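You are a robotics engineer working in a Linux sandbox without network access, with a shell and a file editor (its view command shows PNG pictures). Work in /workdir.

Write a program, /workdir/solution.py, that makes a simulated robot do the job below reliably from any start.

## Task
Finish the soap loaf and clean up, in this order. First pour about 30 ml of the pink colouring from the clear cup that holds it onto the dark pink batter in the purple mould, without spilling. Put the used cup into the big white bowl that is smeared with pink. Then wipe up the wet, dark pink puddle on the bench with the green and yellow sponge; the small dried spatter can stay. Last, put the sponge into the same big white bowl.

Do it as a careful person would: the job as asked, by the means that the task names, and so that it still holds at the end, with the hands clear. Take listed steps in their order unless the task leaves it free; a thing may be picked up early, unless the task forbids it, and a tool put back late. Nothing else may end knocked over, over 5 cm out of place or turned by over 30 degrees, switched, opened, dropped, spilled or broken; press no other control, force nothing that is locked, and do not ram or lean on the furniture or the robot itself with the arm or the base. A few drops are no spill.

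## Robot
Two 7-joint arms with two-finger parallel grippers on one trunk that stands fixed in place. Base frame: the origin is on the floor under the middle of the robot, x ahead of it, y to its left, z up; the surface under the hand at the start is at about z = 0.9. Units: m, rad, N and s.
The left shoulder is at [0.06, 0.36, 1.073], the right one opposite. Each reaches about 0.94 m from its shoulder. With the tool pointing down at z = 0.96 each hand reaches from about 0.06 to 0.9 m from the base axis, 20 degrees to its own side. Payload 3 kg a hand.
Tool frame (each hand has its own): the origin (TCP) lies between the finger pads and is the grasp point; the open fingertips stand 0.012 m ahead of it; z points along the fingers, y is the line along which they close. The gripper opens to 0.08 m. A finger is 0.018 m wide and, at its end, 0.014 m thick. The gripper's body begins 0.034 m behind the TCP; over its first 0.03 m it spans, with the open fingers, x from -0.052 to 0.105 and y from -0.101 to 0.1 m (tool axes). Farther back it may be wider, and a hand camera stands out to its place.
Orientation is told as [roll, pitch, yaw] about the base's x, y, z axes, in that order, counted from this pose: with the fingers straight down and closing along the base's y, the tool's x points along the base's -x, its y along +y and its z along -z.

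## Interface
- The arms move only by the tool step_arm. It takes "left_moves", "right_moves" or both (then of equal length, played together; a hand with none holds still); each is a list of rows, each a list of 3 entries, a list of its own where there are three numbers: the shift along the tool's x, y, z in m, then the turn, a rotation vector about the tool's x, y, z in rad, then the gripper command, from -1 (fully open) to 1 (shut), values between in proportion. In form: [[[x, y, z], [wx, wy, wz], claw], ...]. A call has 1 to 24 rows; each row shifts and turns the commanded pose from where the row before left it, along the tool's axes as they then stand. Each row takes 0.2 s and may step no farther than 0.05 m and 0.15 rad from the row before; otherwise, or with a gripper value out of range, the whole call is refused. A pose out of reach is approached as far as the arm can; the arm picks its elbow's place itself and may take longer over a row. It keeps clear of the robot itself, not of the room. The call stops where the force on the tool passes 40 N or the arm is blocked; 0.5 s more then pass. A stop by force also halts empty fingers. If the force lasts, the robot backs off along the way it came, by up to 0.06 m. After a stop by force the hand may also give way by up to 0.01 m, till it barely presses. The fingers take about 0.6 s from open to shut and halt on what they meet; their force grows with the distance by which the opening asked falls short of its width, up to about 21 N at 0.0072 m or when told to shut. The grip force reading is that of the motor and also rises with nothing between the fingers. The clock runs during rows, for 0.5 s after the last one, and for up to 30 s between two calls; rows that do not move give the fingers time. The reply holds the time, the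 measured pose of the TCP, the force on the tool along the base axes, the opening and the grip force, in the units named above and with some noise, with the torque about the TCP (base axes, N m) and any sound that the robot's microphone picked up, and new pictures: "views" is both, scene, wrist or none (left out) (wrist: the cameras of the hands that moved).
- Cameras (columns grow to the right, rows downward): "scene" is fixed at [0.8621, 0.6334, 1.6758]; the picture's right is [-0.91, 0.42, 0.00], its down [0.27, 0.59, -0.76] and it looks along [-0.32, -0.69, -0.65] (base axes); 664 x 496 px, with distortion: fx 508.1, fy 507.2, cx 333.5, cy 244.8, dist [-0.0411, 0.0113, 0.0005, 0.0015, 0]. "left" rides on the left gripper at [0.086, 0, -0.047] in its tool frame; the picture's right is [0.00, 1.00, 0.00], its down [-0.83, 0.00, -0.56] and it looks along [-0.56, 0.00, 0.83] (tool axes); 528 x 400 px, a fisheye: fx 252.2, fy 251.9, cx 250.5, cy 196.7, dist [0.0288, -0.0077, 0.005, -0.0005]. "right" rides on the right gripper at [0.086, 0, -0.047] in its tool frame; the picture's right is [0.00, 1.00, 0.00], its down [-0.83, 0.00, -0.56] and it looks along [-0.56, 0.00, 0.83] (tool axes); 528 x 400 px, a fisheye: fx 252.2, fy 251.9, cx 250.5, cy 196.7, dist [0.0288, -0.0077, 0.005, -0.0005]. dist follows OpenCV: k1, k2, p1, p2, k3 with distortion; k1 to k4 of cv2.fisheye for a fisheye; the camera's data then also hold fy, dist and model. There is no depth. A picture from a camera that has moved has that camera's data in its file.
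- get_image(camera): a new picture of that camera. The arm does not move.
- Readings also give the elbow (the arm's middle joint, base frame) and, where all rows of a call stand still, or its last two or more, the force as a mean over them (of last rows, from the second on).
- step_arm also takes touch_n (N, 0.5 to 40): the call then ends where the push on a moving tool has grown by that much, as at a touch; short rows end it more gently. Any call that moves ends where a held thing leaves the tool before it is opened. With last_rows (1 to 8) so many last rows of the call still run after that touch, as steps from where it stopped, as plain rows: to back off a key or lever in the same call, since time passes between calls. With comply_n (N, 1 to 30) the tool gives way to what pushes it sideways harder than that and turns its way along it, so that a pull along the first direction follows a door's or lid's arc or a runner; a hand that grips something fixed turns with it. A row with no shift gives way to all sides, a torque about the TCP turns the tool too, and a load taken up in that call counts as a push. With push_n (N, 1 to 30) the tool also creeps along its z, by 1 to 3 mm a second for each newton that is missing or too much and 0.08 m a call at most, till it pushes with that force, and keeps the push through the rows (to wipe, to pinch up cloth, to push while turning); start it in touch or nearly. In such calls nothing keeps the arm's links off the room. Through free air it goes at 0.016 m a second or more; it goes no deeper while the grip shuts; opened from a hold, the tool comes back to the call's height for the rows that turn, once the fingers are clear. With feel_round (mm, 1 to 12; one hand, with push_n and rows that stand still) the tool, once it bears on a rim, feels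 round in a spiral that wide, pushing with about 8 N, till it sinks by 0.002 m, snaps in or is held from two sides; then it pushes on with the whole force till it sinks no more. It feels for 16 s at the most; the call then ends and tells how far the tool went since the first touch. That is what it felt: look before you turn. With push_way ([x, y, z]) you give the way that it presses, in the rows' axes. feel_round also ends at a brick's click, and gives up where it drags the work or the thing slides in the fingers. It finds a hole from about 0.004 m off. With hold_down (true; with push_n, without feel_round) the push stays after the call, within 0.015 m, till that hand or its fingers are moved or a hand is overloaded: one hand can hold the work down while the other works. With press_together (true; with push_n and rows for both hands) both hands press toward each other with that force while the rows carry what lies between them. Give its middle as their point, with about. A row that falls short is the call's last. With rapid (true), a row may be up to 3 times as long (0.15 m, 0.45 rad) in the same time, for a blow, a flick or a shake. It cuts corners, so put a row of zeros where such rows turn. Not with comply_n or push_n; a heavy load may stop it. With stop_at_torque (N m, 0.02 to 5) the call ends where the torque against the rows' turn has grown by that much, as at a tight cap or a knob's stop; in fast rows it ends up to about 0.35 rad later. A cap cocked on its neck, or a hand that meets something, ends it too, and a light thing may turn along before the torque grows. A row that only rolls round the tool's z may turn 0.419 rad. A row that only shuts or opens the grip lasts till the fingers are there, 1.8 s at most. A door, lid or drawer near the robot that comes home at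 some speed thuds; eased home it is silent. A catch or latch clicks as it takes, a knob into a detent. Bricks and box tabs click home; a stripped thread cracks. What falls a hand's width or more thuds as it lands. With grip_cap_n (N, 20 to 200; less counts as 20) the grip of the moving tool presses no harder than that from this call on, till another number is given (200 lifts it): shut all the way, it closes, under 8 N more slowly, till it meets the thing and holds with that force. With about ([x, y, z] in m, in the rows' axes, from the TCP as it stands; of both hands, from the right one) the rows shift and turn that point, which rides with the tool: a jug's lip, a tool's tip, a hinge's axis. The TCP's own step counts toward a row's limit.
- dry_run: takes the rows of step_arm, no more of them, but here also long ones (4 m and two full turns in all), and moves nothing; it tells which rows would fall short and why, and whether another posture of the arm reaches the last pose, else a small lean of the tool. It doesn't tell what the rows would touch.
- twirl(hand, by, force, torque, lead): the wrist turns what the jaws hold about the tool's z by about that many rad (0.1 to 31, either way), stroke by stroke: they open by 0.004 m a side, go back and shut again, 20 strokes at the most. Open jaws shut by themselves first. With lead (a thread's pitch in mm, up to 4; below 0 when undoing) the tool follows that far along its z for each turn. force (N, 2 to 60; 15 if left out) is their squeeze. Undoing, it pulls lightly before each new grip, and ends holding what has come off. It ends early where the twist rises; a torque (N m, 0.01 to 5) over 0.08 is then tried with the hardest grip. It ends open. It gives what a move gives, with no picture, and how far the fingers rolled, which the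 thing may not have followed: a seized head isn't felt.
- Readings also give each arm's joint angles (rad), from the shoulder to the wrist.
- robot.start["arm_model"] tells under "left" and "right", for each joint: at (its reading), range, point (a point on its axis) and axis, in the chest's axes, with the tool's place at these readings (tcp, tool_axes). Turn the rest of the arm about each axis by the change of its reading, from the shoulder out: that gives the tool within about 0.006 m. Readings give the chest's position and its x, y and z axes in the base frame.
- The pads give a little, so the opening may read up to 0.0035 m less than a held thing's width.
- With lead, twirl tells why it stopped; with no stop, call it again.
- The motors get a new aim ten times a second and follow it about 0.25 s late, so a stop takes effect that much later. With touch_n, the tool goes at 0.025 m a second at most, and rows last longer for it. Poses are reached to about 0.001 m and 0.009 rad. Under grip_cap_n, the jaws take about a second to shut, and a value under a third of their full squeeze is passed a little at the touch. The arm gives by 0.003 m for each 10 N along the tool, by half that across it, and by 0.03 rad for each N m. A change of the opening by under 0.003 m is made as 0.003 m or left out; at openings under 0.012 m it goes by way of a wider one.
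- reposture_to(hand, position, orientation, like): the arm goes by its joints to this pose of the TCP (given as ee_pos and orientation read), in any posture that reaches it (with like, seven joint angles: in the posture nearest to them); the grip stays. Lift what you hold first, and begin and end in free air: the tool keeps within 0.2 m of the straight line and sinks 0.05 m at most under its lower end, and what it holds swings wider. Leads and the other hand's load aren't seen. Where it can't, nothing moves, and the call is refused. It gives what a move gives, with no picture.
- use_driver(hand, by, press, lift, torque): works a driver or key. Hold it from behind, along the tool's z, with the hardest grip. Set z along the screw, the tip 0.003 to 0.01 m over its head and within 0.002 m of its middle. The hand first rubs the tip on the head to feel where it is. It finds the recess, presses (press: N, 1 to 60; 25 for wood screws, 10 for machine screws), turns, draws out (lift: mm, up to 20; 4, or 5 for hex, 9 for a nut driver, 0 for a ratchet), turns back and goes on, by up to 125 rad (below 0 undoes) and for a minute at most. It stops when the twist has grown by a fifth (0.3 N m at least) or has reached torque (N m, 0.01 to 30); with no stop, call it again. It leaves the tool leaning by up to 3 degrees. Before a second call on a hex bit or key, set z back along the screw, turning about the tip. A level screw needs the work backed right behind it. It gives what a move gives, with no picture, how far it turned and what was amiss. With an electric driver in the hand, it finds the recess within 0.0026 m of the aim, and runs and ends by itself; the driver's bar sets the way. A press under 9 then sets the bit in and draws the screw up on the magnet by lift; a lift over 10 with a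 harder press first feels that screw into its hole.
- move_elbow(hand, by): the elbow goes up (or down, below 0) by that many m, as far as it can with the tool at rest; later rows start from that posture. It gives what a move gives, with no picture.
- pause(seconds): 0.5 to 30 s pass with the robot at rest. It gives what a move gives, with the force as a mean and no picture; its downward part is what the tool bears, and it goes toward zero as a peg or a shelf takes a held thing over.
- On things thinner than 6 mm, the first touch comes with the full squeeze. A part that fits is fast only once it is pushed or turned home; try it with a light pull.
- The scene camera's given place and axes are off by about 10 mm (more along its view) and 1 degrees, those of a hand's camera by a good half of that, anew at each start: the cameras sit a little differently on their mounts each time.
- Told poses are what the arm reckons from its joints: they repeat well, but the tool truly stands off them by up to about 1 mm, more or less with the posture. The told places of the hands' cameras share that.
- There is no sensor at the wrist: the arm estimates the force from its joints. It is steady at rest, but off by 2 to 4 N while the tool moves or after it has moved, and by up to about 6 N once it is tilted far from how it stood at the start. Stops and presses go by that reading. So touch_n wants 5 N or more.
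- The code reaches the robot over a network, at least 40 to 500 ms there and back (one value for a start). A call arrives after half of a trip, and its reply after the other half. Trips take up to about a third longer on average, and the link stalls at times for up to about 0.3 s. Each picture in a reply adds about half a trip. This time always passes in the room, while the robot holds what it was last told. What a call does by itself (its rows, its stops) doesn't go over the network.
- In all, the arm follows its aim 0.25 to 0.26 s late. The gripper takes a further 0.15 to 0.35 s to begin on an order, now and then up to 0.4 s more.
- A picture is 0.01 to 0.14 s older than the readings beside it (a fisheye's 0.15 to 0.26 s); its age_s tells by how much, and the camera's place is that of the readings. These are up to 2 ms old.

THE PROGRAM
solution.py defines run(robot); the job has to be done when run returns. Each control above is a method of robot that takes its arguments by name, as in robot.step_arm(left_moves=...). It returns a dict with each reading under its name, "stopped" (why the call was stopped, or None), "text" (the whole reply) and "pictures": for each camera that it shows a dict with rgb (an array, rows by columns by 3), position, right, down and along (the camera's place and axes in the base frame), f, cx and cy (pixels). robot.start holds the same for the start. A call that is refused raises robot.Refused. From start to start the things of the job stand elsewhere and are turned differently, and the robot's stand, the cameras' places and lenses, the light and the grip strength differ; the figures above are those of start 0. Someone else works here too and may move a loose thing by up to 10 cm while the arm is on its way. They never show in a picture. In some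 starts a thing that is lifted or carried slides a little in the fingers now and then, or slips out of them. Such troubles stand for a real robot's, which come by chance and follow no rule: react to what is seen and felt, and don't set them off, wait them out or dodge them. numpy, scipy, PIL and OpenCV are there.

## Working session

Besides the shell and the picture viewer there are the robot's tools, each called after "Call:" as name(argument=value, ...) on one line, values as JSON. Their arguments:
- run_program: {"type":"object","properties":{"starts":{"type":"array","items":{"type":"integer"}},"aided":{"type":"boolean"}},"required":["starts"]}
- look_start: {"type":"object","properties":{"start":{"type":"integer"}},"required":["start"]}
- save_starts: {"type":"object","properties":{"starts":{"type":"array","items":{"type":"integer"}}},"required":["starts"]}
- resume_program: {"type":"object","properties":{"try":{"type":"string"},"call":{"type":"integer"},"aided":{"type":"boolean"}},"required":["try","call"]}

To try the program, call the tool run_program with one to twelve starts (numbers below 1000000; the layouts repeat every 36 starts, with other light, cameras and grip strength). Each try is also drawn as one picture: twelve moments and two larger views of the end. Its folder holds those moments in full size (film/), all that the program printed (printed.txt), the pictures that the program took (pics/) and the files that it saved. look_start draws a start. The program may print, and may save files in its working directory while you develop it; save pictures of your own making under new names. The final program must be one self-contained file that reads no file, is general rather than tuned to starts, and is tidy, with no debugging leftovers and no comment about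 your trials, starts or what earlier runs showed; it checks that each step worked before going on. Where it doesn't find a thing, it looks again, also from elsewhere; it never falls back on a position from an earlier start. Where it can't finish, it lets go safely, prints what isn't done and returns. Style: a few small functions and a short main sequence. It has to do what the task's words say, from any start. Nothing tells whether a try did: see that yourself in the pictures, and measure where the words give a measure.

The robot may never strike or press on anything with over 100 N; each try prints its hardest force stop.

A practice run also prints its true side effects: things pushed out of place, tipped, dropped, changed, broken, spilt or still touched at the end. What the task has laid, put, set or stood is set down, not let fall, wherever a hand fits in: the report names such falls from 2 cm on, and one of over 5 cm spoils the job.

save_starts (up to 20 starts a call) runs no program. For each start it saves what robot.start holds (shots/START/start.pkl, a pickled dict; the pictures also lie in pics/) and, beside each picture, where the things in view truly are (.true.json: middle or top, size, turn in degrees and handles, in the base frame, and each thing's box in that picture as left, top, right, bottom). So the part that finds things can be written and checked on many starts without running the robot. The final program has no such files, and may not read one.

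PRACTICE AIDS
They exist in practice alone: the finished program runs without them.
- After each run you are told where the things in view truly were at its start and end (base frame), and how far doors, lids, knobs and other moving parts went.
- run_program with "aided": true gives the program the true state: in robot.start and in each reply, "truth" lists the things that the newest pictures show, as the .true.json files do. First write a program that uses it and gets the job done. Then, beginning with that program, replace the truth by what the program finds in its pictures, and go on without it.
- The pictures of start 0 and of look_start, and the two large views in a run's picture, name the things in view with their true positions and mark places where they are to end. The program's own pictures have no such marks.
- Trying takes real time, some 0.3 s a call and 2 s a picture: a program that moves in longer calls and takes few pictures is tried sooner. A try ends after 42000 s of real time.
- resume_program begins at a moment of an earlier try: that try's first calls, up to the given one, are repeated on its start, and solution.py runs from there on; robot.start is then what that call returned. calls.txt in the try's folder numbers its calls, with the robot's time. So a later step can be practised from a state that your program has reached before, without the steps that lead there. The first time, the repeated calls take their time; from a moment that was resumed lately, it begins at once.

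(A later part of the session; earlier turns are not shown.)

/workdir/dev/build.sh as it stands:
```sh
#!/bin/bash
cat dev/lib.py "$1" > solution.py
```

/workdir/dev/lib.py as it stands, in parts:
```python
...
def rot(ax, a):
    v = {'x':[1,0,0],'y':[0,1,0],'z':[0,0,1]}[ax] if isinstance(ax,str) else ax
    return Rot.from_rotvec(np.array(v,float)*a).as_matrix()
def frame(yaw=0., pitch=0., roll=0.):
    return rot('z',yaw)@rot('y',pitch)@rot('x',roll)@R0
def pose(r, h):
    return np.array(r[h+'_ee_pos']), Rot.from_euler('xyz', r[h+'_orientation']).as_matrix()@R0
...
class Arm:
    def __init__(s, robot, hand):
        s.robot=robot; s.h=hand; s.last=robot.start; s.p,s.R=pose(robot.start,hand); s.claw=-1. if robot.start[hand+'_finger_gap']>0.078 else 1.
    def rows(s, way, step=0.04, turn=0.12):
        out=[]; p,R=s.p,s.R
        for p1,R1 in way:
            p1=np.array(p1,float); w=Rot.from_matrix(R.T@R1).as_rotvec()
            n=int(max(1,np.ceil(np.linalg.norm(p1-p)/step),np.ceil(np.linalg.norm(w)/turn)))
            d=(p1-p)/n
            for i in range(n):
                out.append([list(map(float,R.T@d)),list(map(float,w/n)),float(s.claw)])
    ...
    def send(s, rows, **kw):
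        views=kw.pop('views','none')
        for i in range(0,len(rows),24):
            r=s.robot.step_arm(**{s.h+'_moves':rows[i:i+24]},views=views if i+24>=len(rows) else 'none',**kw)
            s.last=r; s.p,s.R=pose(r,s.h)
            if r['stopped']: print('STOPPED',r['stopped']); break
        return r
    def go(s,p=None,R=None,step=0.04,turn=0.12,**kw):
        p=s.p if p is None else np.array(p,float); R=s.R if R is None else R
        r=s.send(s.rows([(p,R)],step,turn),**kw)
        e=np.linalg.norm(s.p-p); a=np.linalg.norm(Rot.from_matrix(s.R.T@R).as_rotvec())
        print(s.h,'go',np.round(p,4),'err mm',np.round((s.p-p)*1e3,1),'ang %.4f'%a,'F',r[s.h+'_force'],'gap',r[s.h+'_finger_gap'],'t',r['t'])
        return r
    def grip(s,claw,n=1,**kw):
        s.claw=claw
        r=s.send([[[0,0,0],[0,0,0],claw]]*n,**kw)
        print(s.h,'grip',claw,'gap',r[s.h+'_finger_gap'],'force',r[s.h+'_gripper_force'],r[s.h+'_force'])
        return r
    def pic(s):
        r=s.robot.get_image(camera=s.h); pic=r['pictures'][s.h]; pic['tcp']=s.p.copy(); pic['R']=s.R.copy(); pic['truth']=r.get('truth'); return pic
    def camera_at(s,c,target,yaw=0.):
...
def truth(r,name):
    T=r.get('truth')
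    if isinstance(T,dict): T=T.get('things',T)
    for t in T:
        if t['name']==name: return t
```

View /workdir/dev/a.png

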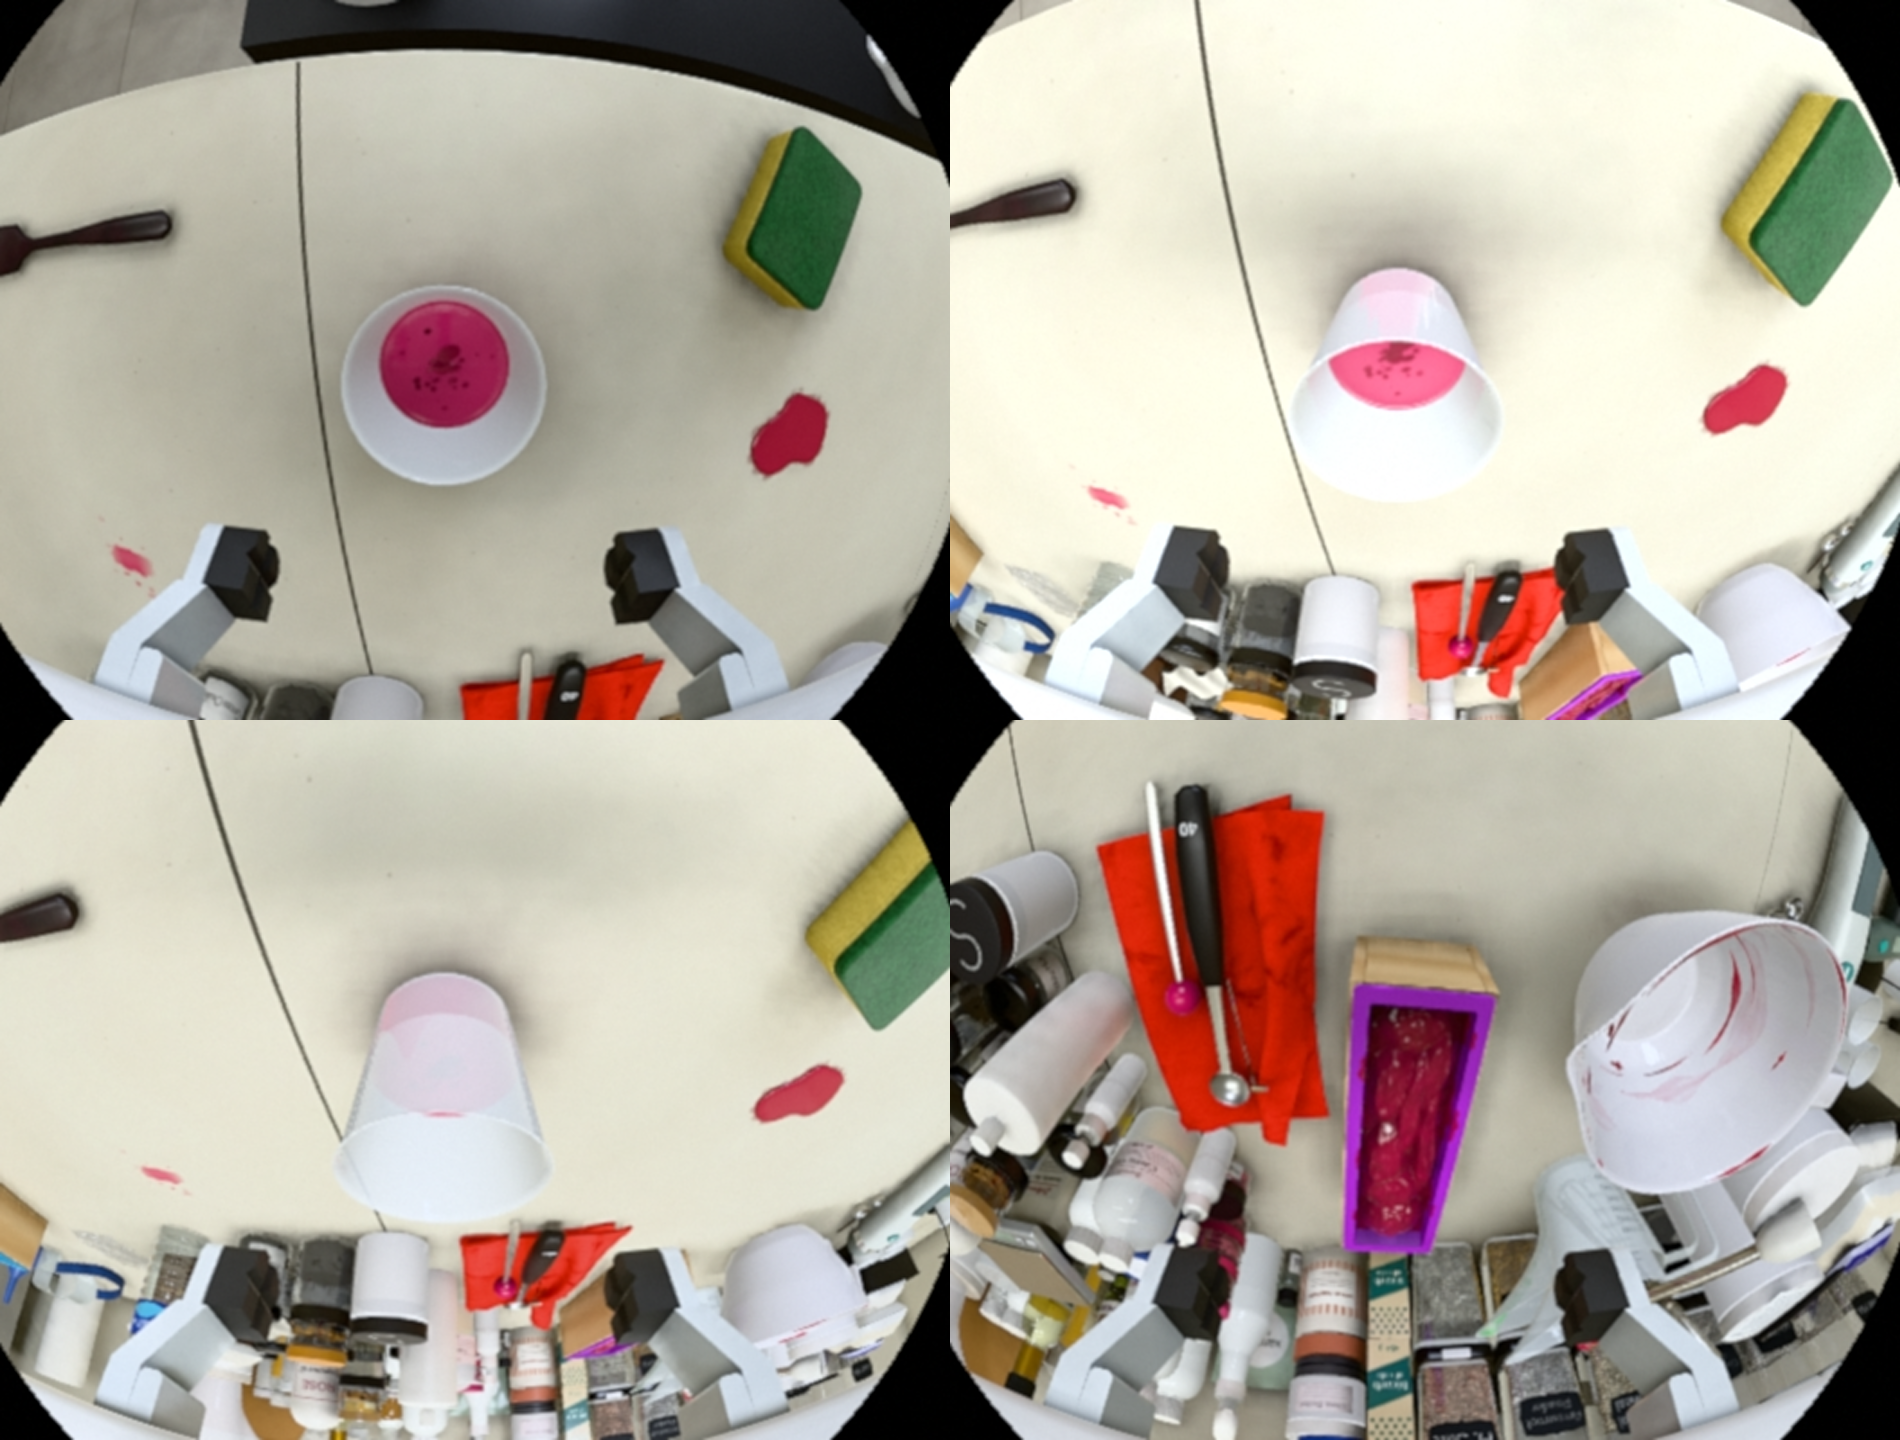

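View /workdir/dev/b.png

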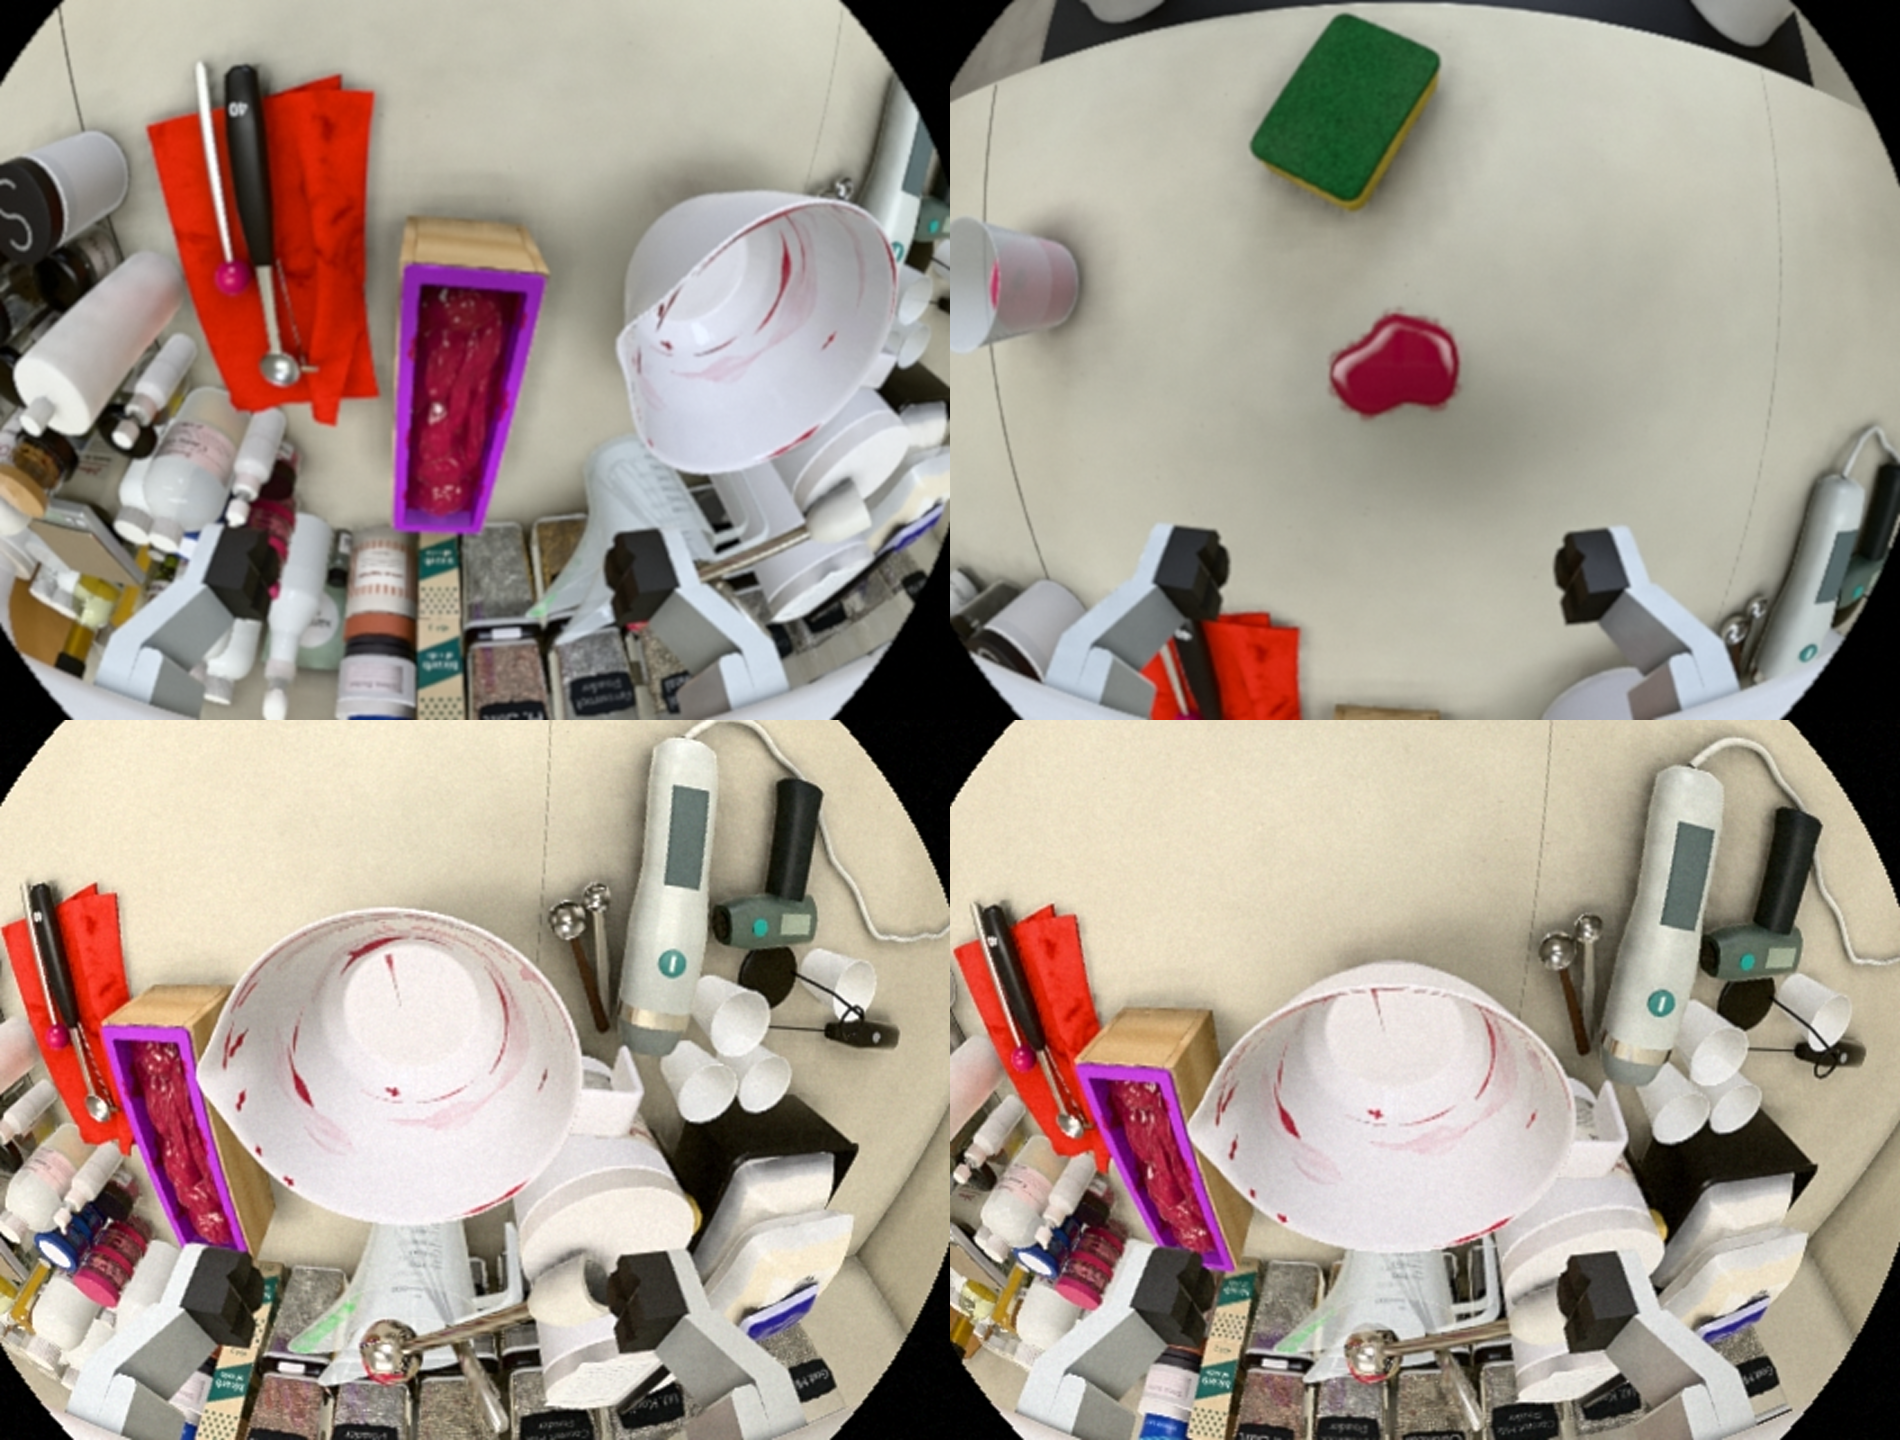

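View /workdir/runs/003_start3/film.png

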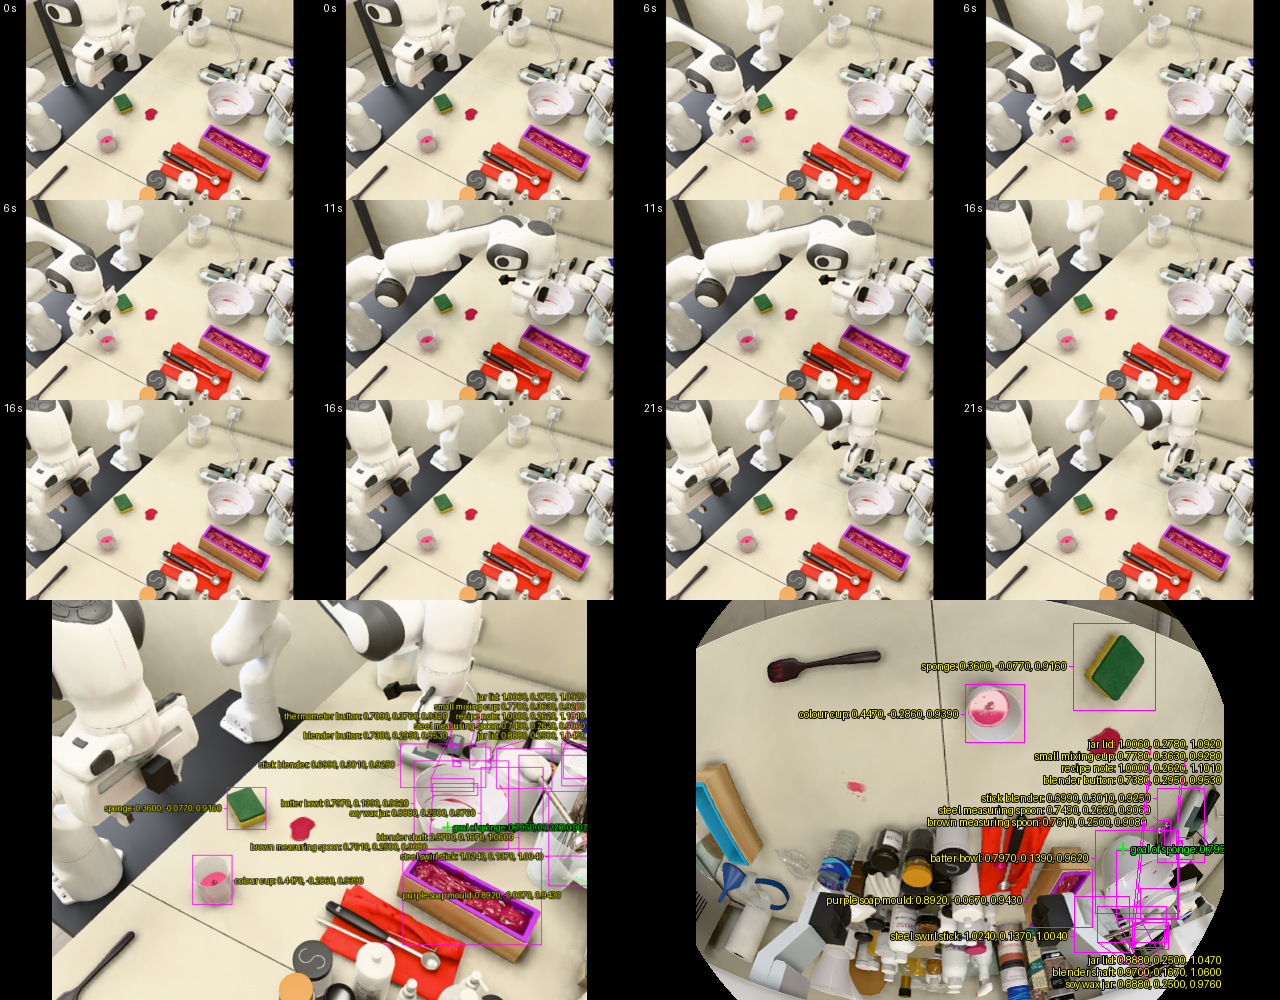

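```bash
cd /workdir && cat > dev/e2.py <<'E'
def run(robot):
    L,A=Arm(robot,'left'),Arm(robot,'right')
    c=np.array(truth(robot.start,'colour cup')['centre']); m=np.array(truth(robot.start,'purple soap mould')['centre'])
    pics=[]
    def snap(tag):
        p=A.pic(); p['tag']=tag; pics.append(p); t=truth(p,'colour cup')
        print(tag,'cup',t, 'in tool',np.round(A.R.T@(np.array(t['centre'])-A.p),4) if t else None, 'q',A.last['right_joint angles'])
        pickle.dump(pics,open('e.pkl','wb'))
    L.go([0.40,0.40,1.25])
    top=np.array([c[0],c[1],0.978])
    A.go(top+[0,0,0.08],frame(0)); snap('above0')
    A.go(top+[0,0,0.08],frame(np.pi/2)); snap('above90')
    A.go(top+[0,0,0.08],frame(np.pi)); snap('above180')
    A.go(top+[0,0,0.025],frame(np.pi));A.go(top+[0,0,0.025],frame(np.pi));A.go(top+[0,0,0.025],frame(np.pi)); snap('near')
    A.go(top+[0,0,-0.008],frame(np.pi),step=0.01,touch_n=8); snap('around')
    A.grip(1.0,n=6); snap('held')
    A.go(top+[0,0,0.02],step=0.01); snap('lifted')
    A.go(top+[0,0,0.15],step=0.02)
    lip_t=np.array([-0.036,0,-0.008])
    az=0.1
    def at(t,lip):
        R=rot('z',az)@rot('y',-np.radians(t))@frame(np.pi)
        return np.array(lip)-R@lip_t,R
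    lip=np.array([m[0]-0.07,m[1]+0.005,1.06])
    A.go(*at(0,lip+[-0.15,0,0.08]),step=0.02); snap('near mould')
    A.go(*at(30,lip+[0,0,0.02]),step=0.02,turn=0.05); snap('30')
    lip[2]=1.045
    for t in (40,45,50,54,58,62,66):
        A.go(*at(t,lip),step=0.01,turn=0.02); snap(str(t))
    robot.pause(seconds=3); snap('66+3s')
    A.go(*at(40,lip),step=0.01,turn=0.04); snap('back40')
    A.go(*at(30,lip+[0,0,0.02]),step=0.01,turn=0.04); snap('back30')
    A.go(*at(0,lip+[-0.15,0,0.08]),step=0.02,turn=0.05); snap('upright')
    A.go(top+[0,0,0.03],frame(np.pi),step=0.02)
    A.go(top+[0,0,-0.009],frame(np.pi),step=0.01,touch_n=6)
    A.grip(-1.,n=5)
    A.go(top+[0,0,0.08],step=0.02); snap('after')
E
dev/build.sh dev/e2.py
cat > dev/sheet.py <<'E'
import sys,pickle,cv2,numpy as np
P=pickle.load(open(sys.argv[1],'rb')); n=int(sys.argv[2]); sc=float(sys.argv[3])
if len(sys.argv)>4: P=[P[int(i)] for i in sys.argv[4:]]
ims=[]
for p in P:
    im=cv2.resize(p['rgb'][:,:,::-1],None,fx=sc,fy=sc,interpolation=cv2.INTER_CUBIC)
    cv2.putText(im,p.get('tag',''),(5,25),0,0.8,(255,0,0),2); ims.append(im)
H=max(i.shape[0] for i in ims);W=max(i.shape[1] for i in ims)
ims=[cv2.copyMakeBorder(i,0,H-i.shape[0],0,W-i.shape[1],0) for i in ims]
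while len(ims)%n: ims.append(ims[0]*0)
cv2.imwrite('dev/a.png',np.vstack([np.hstack(ims[i:i+n]) for i in range(0,len(ims),n)]))
E
```

```text
(no output)
```

Call:
run_program(starts=[3], aided=true)

```text
start 3: the program ran to its end; ended at 74 s after 49 calls; force stops 0; side effects: colour cup is still touched; sponge was laid on the spill, not wiped over it; picture: runs/004_start3/film.png
truly, at the start (base frame, m): colour cup middle [0.447, -0.286, 0.939], turned -67.0 degrees; purple soap mould middle [0.892, -0.067, 0.943], turned -94.0 degrees; batter bowl middle [0.797, 0.139, 0.962], turned -96.0 degrees; sponge middle [0.36, -0.077, 0.916]; jar lid middle [0.714, -0.335, 0.983], turned -90.0 degrees; jar lid middle [0.725, -0.399, 1.009], turned -90.0 degrees; bottle cap middle [0.811, -0.305, 1.057], turned 0.0 degrees; gold mica jar middle [0.725, -0.399, 0.995], turned -90.0 degrees; blender button middle [0.738, 0.295, 0.953], slid to -0.0 (shut 0.0, open 0.002); jar lid middle [0.726, -0.398, 0.973], turned 80.0 degrees; stick blender middle [0.699, 0.301, 0.925], turned 79.0 degrees; sugar jar middle [0.714, -0.335, 0.943], turned -90.0 degrees; jar lid middle [0.888, 0.25, 1.047], turned -120.0 degrees; brown measuring spoon middle [0.761, 0.25, 0.908], turned -154.0 degrees; steel measuring spoon middle [0.749, 0.262, 0.906], turned -167.0 degrees; jar lid middle [0.781, -0.413, 0.993], turned -88.0 degrees
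truly, at the end (base frame, m): colour cup middle [0.447, -0.287, 1.023], turned -66.0 degrees; purple soap mould middle [0.892, -0.067, 0.943], turned -94.0 degrees; batter bowl middle [0.797, 0.139, 0.962], turned -96.0 degrees; sponge middle [0.36, -0.077, 0.916]; jar lid middle [0.714, -0.335, 0.983], turned -90.0 degrees; sugar jar middle [0.714, -0.335, 0.943], turned -90.0 degrees; jar lid middle [0.725, -0.399, 1.009], turned -90.0 degrees; gold mica jar middle [0.725, -0.399, 0.995], turned -90.0 degrees; jar lid middle [0.726, -0.398, 0.973], turned 80.0 degrees; black spatula middle [0.37, -0.548, 0.905], turned -90.0 degrees; umber oxide jar middle [0.726, -0.398, 0.938], turned 80.0 degrees; batter scoop middle [0.778, -0.199, 0.914], turned -1.0 degrees; jar lid middle [0.727, -0.467, 0.973], turned -125.0 degrees; jar lid middle [0.78, -0.357, 0.951], turned -162.0 degrees; green oxide jar middle [0.727, -0.467, 0.938], turned -125.0 degrees; batter jug middle [0.415, 0.62, 0.98], turned -70.0 degrees
truly, parts that move: blender button slides from 0 (shut) to 2 (open) mm: -0 at the start, -0 to -0 on the way, -0 at the end; scoop release wire turns from 0 (shut) to 2 (open) degrees: -0 at the start, -0 to -0 on the way, -0 at the end; mister head slides from 0 (shut) to 7 (open) mm: -0 at the start, -0 to -0 on the way, -0 at the end; pump head slides from 0 (shut) to 7 (open) mm: -0 at the start, -0 to -0 on the way, -0 at the end
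[-0.2  0.4 -0.1] ang 0.0016 F [-0.4, 1.3, 1.6] gap 0.0 t 43.9
62 cup {'name': 'colour cup', 'centre': [0.446, -0.296, 0.939], 'size': [0.075, 0.073, 0.078], 'yaw': -68.0, 'tilt': 0, 'foot_top_z': [0.9, 0.978]} in tool [-0.3157  0.1962 -0.309 ] q [0.89, 0.803, -0.67, 1.534, 0.147, -0.086, -2.747]
right go [ 0.8438 -0.0598  1.0746] err mm [-0.  -0.7  0.4] ang 0.0054 F [0.7, 0.9, 2.7] gap 0.0 t 45.7
66 cup {'name': 'colour cup', 'centre': [0.446, -0.296, 0.939], 'size': [0.075, 0.073, 0.078], 'yaw': -68.0, 'tilt': 0, 'foot_top_z': [0.9, 0.978]} in tool [-0.2955  0.1948 -0.327 ] q [0.923, 0.833, -0.719, 1.555, 0.164, -0.171, -2.719]
66+3s cup {'name': 'colour cup', 'centre': [0.446, -0.296, 0.939], 'size': [0.075, 0.073, 0.078], 'yaw': -68.0, 'tilt': 0, 'foot_top_z': [0.9, 0.978]} in tool [-0.2955  0.1948 -0.327 ] q [0.923, 0.833, -0.719, 1.555, 0.164, -0.171, -2.719]
right go [ 0.8546 -0.0587  1.062 ] err mm [-0.4  0.8  0.1] ang 0.0092 F [1.8, 1.7, 2.6] gap 0.0 t 53.1
back40 cup {'name': 'colour cup', 'centre': [0.446, -0.296, 0.939], 'size': [0.075, 0.073, 0.078], 'yaw': -68.0, 'tilt': 0, 'foot_top_z': [0.9, 0.978]} in tool [-0.4071  0.196  -0.1853] q [0.709, 0.77, -0.463, 1.297, 0.161, 0.457, -2.885]
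right go [ 0.857  -0.0585  1.0761] err mm [-0.  -0.2  0. ] ang 0.0050 F [-1.2, -0.8, 1.1] gap 0.0 t 55.1
back30 cup {'name': 'colour cup', 'centre': [0.446, -0.296, 0.939], 'size': [0.075, 0.073, 0.078], 'yaw': -68.0, 'tilt': 0, 'foot_top_z': [0.9, 0.978]} in tool [-0.4426  0.1965 -0.0974] q [0.614, 0.829, -0.396, 1.04, 0.19, 0.81, -2.922]
right go [ 0.7078 -0.0584  1.117 ] err mm [0.4 0.1 0.6] ang 0.0094 F [0.6, 0.4, -0.4] gap 0.0 t 58.3
upright cup {'name': 'colour cup', 'centre': [0.446, -0.296, 0.939], 'size': [0.075, 0.073, 0.078], 'yaw': -68.0, 'tilt': 0, 'foot_top_z': [0.9, 0.978]} in tool [-0.2853  0.2083  0.1799] q [0.681, 0.574, -0.361, 1.166, 0.187, 1.436, -2.896]
right go [ 0.447 -0.286  1.008] err mm [-0.9  0.4  0.4] ang 0.0082 F [0.1, 0.1, 1.3] gap 0.0 t 63.1
right go [ 0.447 -0.286  0.969] err mm [-0.3 -0.1 -0.7] ang 0.0032 F [-0.4, 0.5, 1.3] gap 0.0 t 65.4
right grip -1.0 gap 0.0311 force 0.1 [1.4, 0.1, 6.2]
right go [ 0.447 -0.286  1.058] err mm [-0.5 -0.4 -2.5] ang 0.0029 F [0.0, 2.4, 0.3] gap 0.0316 t 73.8
after cup {'name': 'colour cup', 'centre': [0.447, -0.287, 1.024], 'size': [0.075, 0.073, 0.078], 'yaw': -66.0, 'tilt': 0, 'foot_top_z': [0.984, 1.063]} in tool [0.0005 0.0007 0.0315] q [0.644, -0.501, -0.431, 2.571, -0.232, 1.044, -2.763]
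```

```bash
cd /workdir && head -22 runs/004_start3/printed.txt | cut -c1-330; python3 dev/sheet.py runs/004_start3/e.pkl 3 1.2 2 3 4 5 6 20
```

```text
left go [0.4  0.4  1.25] err mm [-0.2  0.   0.1] ang 0.0045 F [1.4, -2.6, -0.2] gap 0.0801 t 2.2
right go [ 0.447 -0.286  1.058] err mm [-0.5 -0.4 -0.1] ang 0.0020 F [-1.0, 0.6, 2.6] gap 0.0801 t 4.1
above0 cup {'name': 'colour cup', 'centre': [0.447, -0.286, 0.939], 'size': [0.075, 0.073, 0.078], 'yaw': -67.0, 'tilt': 0, 'foot_top_z': [0.9, 0.978]} in tool [-0.0005  0.0004  0.1189] q [0.122, -0.459, 0.061, 2.573, 0.033, 1.026, 0.162]
right go [ 0.447 -0.286  1.058] err mm [-0.2  0.  -0.2] ang 0.0043 F [1.6, -0.1, -0.5] gap 0.0801 t 8.0
above90 cup {'name': 'colour cup', 'centre': [0.447, -0.286, 0.939], 'size': [0.075, 0.073, 0.078], 'yaw': -67.0, 'tilt': 0, 'foot_top_z': [0.9, 0.978]} in tool [-0.0002 -0.0004  0.1188] q [0.394, -0.464, -0.194, 2.569, -0.103, 1.033, -1.302]
right go [ 0.447 -0.286  1.058] err mm [-0.3 -0.2 -0.3] ang 0.0037 F [-0.5, 0.0, 0.8] gap 0.0801 t 11.8
above180 cup {'name': 'colour cup', 'centre': [0.447, -0.286, 0.939], 'size': [0.075, 0.073, 0.078], 'yaw': -67.0, 'tilt': 0, 'foot_top_z': [0.9, 0.978]} in tool [0.0005 0.0002 0.1187] q [0.675, -0.508, -0.459, 2.564, -0.246, 1.056, -2.751]
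right go [ 0.447 -0.286  1.003] err mm [0.8 0.3 0.8] ang 0.0057 F [-0.8, 1.1, -0.1] gap 0.0801 t 13.2
right go [ 0.447 -0.286  1.003] err mm [-0.3 -0.5 -0.1] ang 0.0067 F [-0.4, 0.8, 0.5] gap 0.0801 t 14.1
right go [ 0.447 -0.286  1.003] err mm [-0.2 -0.5 -0.2] ang 0.0062 F [0.4, 2.2, 1.0] gap 0.0801 t 15.0
near cup {'name': 'colour cup', 'centre': [0.447, -0.286, 0.939], 'size': [0.075, 0.073, 0.078], 'yaw': -67.0, 'tilt': 0, 'foot_top_z': [0.9, 0.978]} in tool [ 0.     -0.0008  0.0638] q [0.677, -0.424, -0.492, 2.651, -0.26, 0.885, -2.756]
right go [ 0.447 -0.286  0.97 ] err mm [-0.1  0.9  0.2] ang 0.0051 F [0.8, 1.7, 0.3] gap 0.0801 t 17.2
around cup {'name': 'colour cup', 'centre': [0.447, -0.286, 0.939], 'size': [0.075, 0.073, 0.078], 'yaw': -67.0, 'tilt': 0, 'foot_top_z': [0.9, 0.978]} in tool [0.0002 0.001  0.0312] q [0.689, -0.353, -0.52, 2.688, -0.241, 0.78, -2.768]
right grip 1.0 gap 0.0711 force 19.6 [1.3, 1.7, 3.5]
held cup {'name': 'colour cup', 'centre': [0.447, -0.285, 0.939], 'size': [0.075, 0.073, 0.078], 'yaw': -66.0, 'tilt': 0, 'foot_top_z': [0.9, 0.978]} in tool [-0.0002 -0.      0.0316] q [0.689, -0.353, -0.518, 2.686, -0.241, 0.78, -2.768]
STOPPED stopped in row 3 (right hand): the held thing left the tool; the commanded pose is now the measured one
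right go [ 0.447 -0.286  0.998] err mm [-0.6 -0.5 -0.5] ang 0.0020 F [-0.7, -0.3, 0.2] gap 0.063 t 21.7
lifted cup {'name': 'colour cup', 'centre': [0.446, -0.296, 0.939], 'size': [0.075, 0.073, 0.078], 'yaw': -68.0, 'tilt': 0, 'foot_top_z': [0.9, 0.978]} in tool [-0.0003  0.0097  0.0585] q [0.677, -0.415, -0.497, 2.658, -0.251, 0.867, -2.758]
right go [ 0.447 -0.286  1.128] err mm [ 0.1 -0.6  0.2] ang 0.0020 F [0.2, 1.3, 0.7] gap 0.0 t 24.1
right go [ 0.7078 -0.0584  1.132 ] err mm [ 0.1  0.4 -0.6] ang 0.0074 F [0.9, 0.1, 1.7] gap 0.0 t 28.4
near mould cup {'name': 'colour cup', 'centre': [0.446, -0.296, 0.939], 'size': [0.075, 0.073, 0.078], 'yaw': -68.0, 'tilt': 0, 'foot_top_z': [0.9, 0.978]} in tool [-0.2844  0.2088  0.1945] q [0.665, 0.583, -0.354, 1.112, 0.192, 1.484, -2.897]
right go [ 0.857  -0.0585  1.0911] err mm [ 0.3 -0.   0.2] ang 0.0082 F [1.1, -0.8, 1.5] gap 0.0 t 31.6
```

View /workdir/dev/a.png

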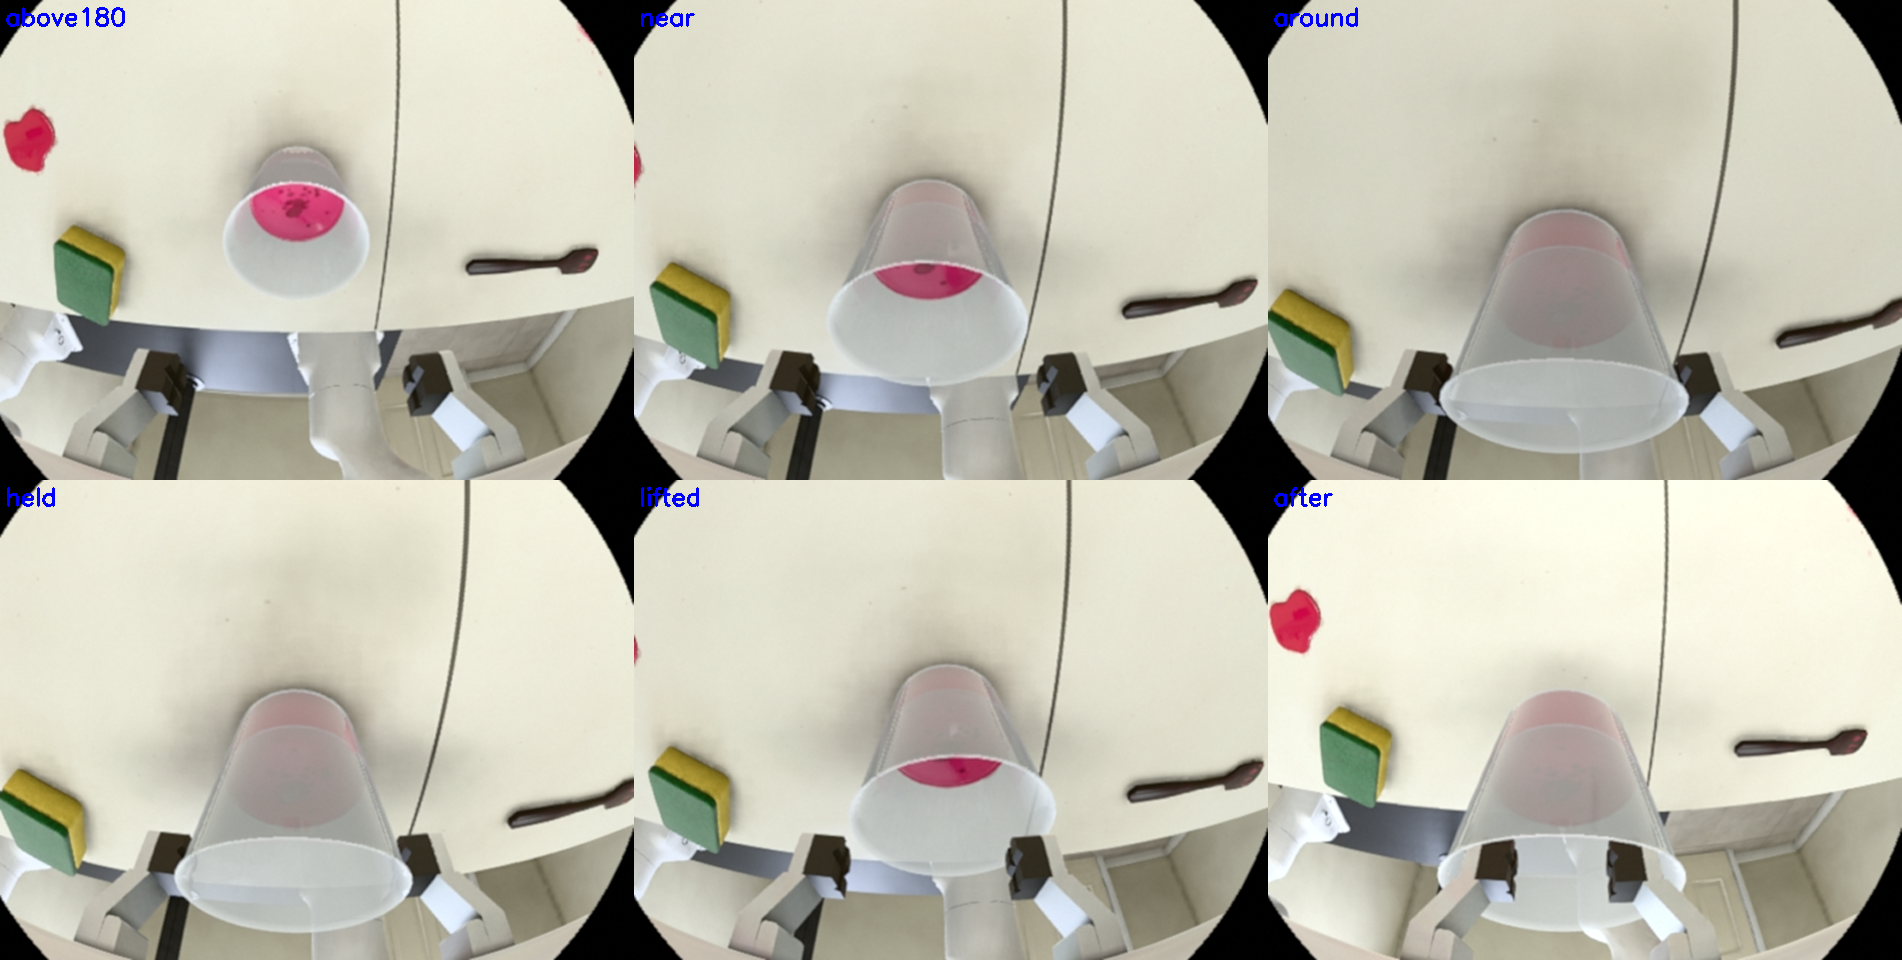

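```bash
cd /workdir && python3 - <<'E'
s=open('dev/lib.py').read()
s=s.replace("""            s.last=r; s.p,s.R=pose(r,s.h)
            if r['stopped']: print('STOPPED',r['stopped']); break
""","""            s.last=r
            for d,w,_ in rows[i:i+24]:
                s.p=s.p+s.R@np.array(d); s.R=s.R@Rot.from_rotvec(w).as_matrix()
            s.mp,s.mR=pose(r,s.h)
            if r['stopped'] or 'measured one' in r['text'] or np.linalg.norm(s.mp-s.p)>0.01:
                print('STOPPED',r['stopped'],[l for l in r['text'].split('\\n') if not l.startswith(('left','right','chest','t:'))]); s.p,s.R=s.mp,s.mR; break
""")
s=s.replace("e=np.linalg.norm(s.p-p); a=np.linalg.norm(Rot.from_matrix(s.R.T@R).as_rotvec())","a=np.linalg.norm(Rot.from_matrix(s.mR.T@R).as_rotvec())").replace("np.round((s.p-p)*1e3,1)","np.round((s.mp-p)*1e3,1)")
s=s.replace("pic['tcp']=s.p.copy(); pic['R']=s.R.copy();","pic['tcp'],pic['R']=pose(s.last,s.h); pic['gap']=s.last[s.h+'_finger_gap'];")
open('dev/lib.py','w').write(s)
E
cat > dev/e2.py <<'E'
def run(robot):
    L,A=Arm(robot,'left'),Arm(robot,'right')
    c=np.array(truth(robot.start,'colour cup')['centre']); m=np.array(truth(robot.start,'purple soap mould')['centre'])
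    pics=[]
    def snap(tag):
        p=A.pic(); p['tag']=tag; pics.append(p); t=truth(p,'colour cup')
        print('  ',tag,'cup',t and (t['centre'],t['tilt'],t['yaw']), 'in tool',np.round(p['R'].T@(np.array(t['centre'])-p['tcp']),4) if t else None, 'q',A.last['right_joint angles'])
        pickle.dump(pics,open('e.pkl','wb'))
        return t
    L.go([0.40,0.40,1.25])
    top=np.array([c[0],c[1],0.978])
    A.go(top+[0,0,0.08],frame(np.pi/2))
    for k in range(4):
        A.claw=-1
        A.go(top+[0,0,0.08],frame(np.pi)); t=snap('above180')
        top=np.array(t['centre'][:2]+[0.978])
        A.go(top+[0,0,0.025],frame(np.pi))
        A.go(top+[0,0,-0.008],frame(np.pi),step=0.01,touch_n=8)
        A.grip(1.0,n=6)
        r=A.go(top+[0,0,0.02],step=0.005)
        if r['stopped']: A.grip(-1.); continue
        r=A.go(top+[0,0,0.15],step=0.02); snap('lifted')
        if not r['stopped']: break
        A.grip(-1.)
    else: return
    lip_t=np.array([-0.036,0,-0.008])
    az=0.1
    def at(t,lip):
        R=rot('z',az)@rot('y',-np.radians(t))@frame(np.pi)
        return np.array(lip)-R@lip_t,R
    lip=np.array([m[0]-0.07,m[1]+0.005,1.06])
    A.go(*at(0,lip+[-0.15,0,0.08]),step=0.02)
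    A.go(*at(30,lip+[0,0,0.02]),step=0.02,turn=0.05); snap('30')
    lip[2]=1.045
    for t in (40,45,50,54,58,62,66):
        A.go(*at(t,lip),step=0.01,turn=0.02); snap(str(t))
    robot.pause(seconds=3); snap('66+3s')
    A.go(*at(40,lip),step=0.01,turn=0.04); snap('back40')
    A.go(*at(30,lip+[0,0,0.02]),step=0.01,turn=0.04)
    A.go(*at(0,lip+[-0.15,0,0.08]),step=0.02,turn=0.05); snap('upright')
    A.go(top+[0,0,0.03],frame(np.pi),step=0.02)
    A.go(top+[0,0,-0.009],frame(np.pi),step=0.01,touch_n=6)
    A.grip(-1.,n=5)
    A.go(top+[0,0,0.08],step=0.02); snap('after')
E
dev/build.sh dev/e2.py
```

```text
(no output)
```

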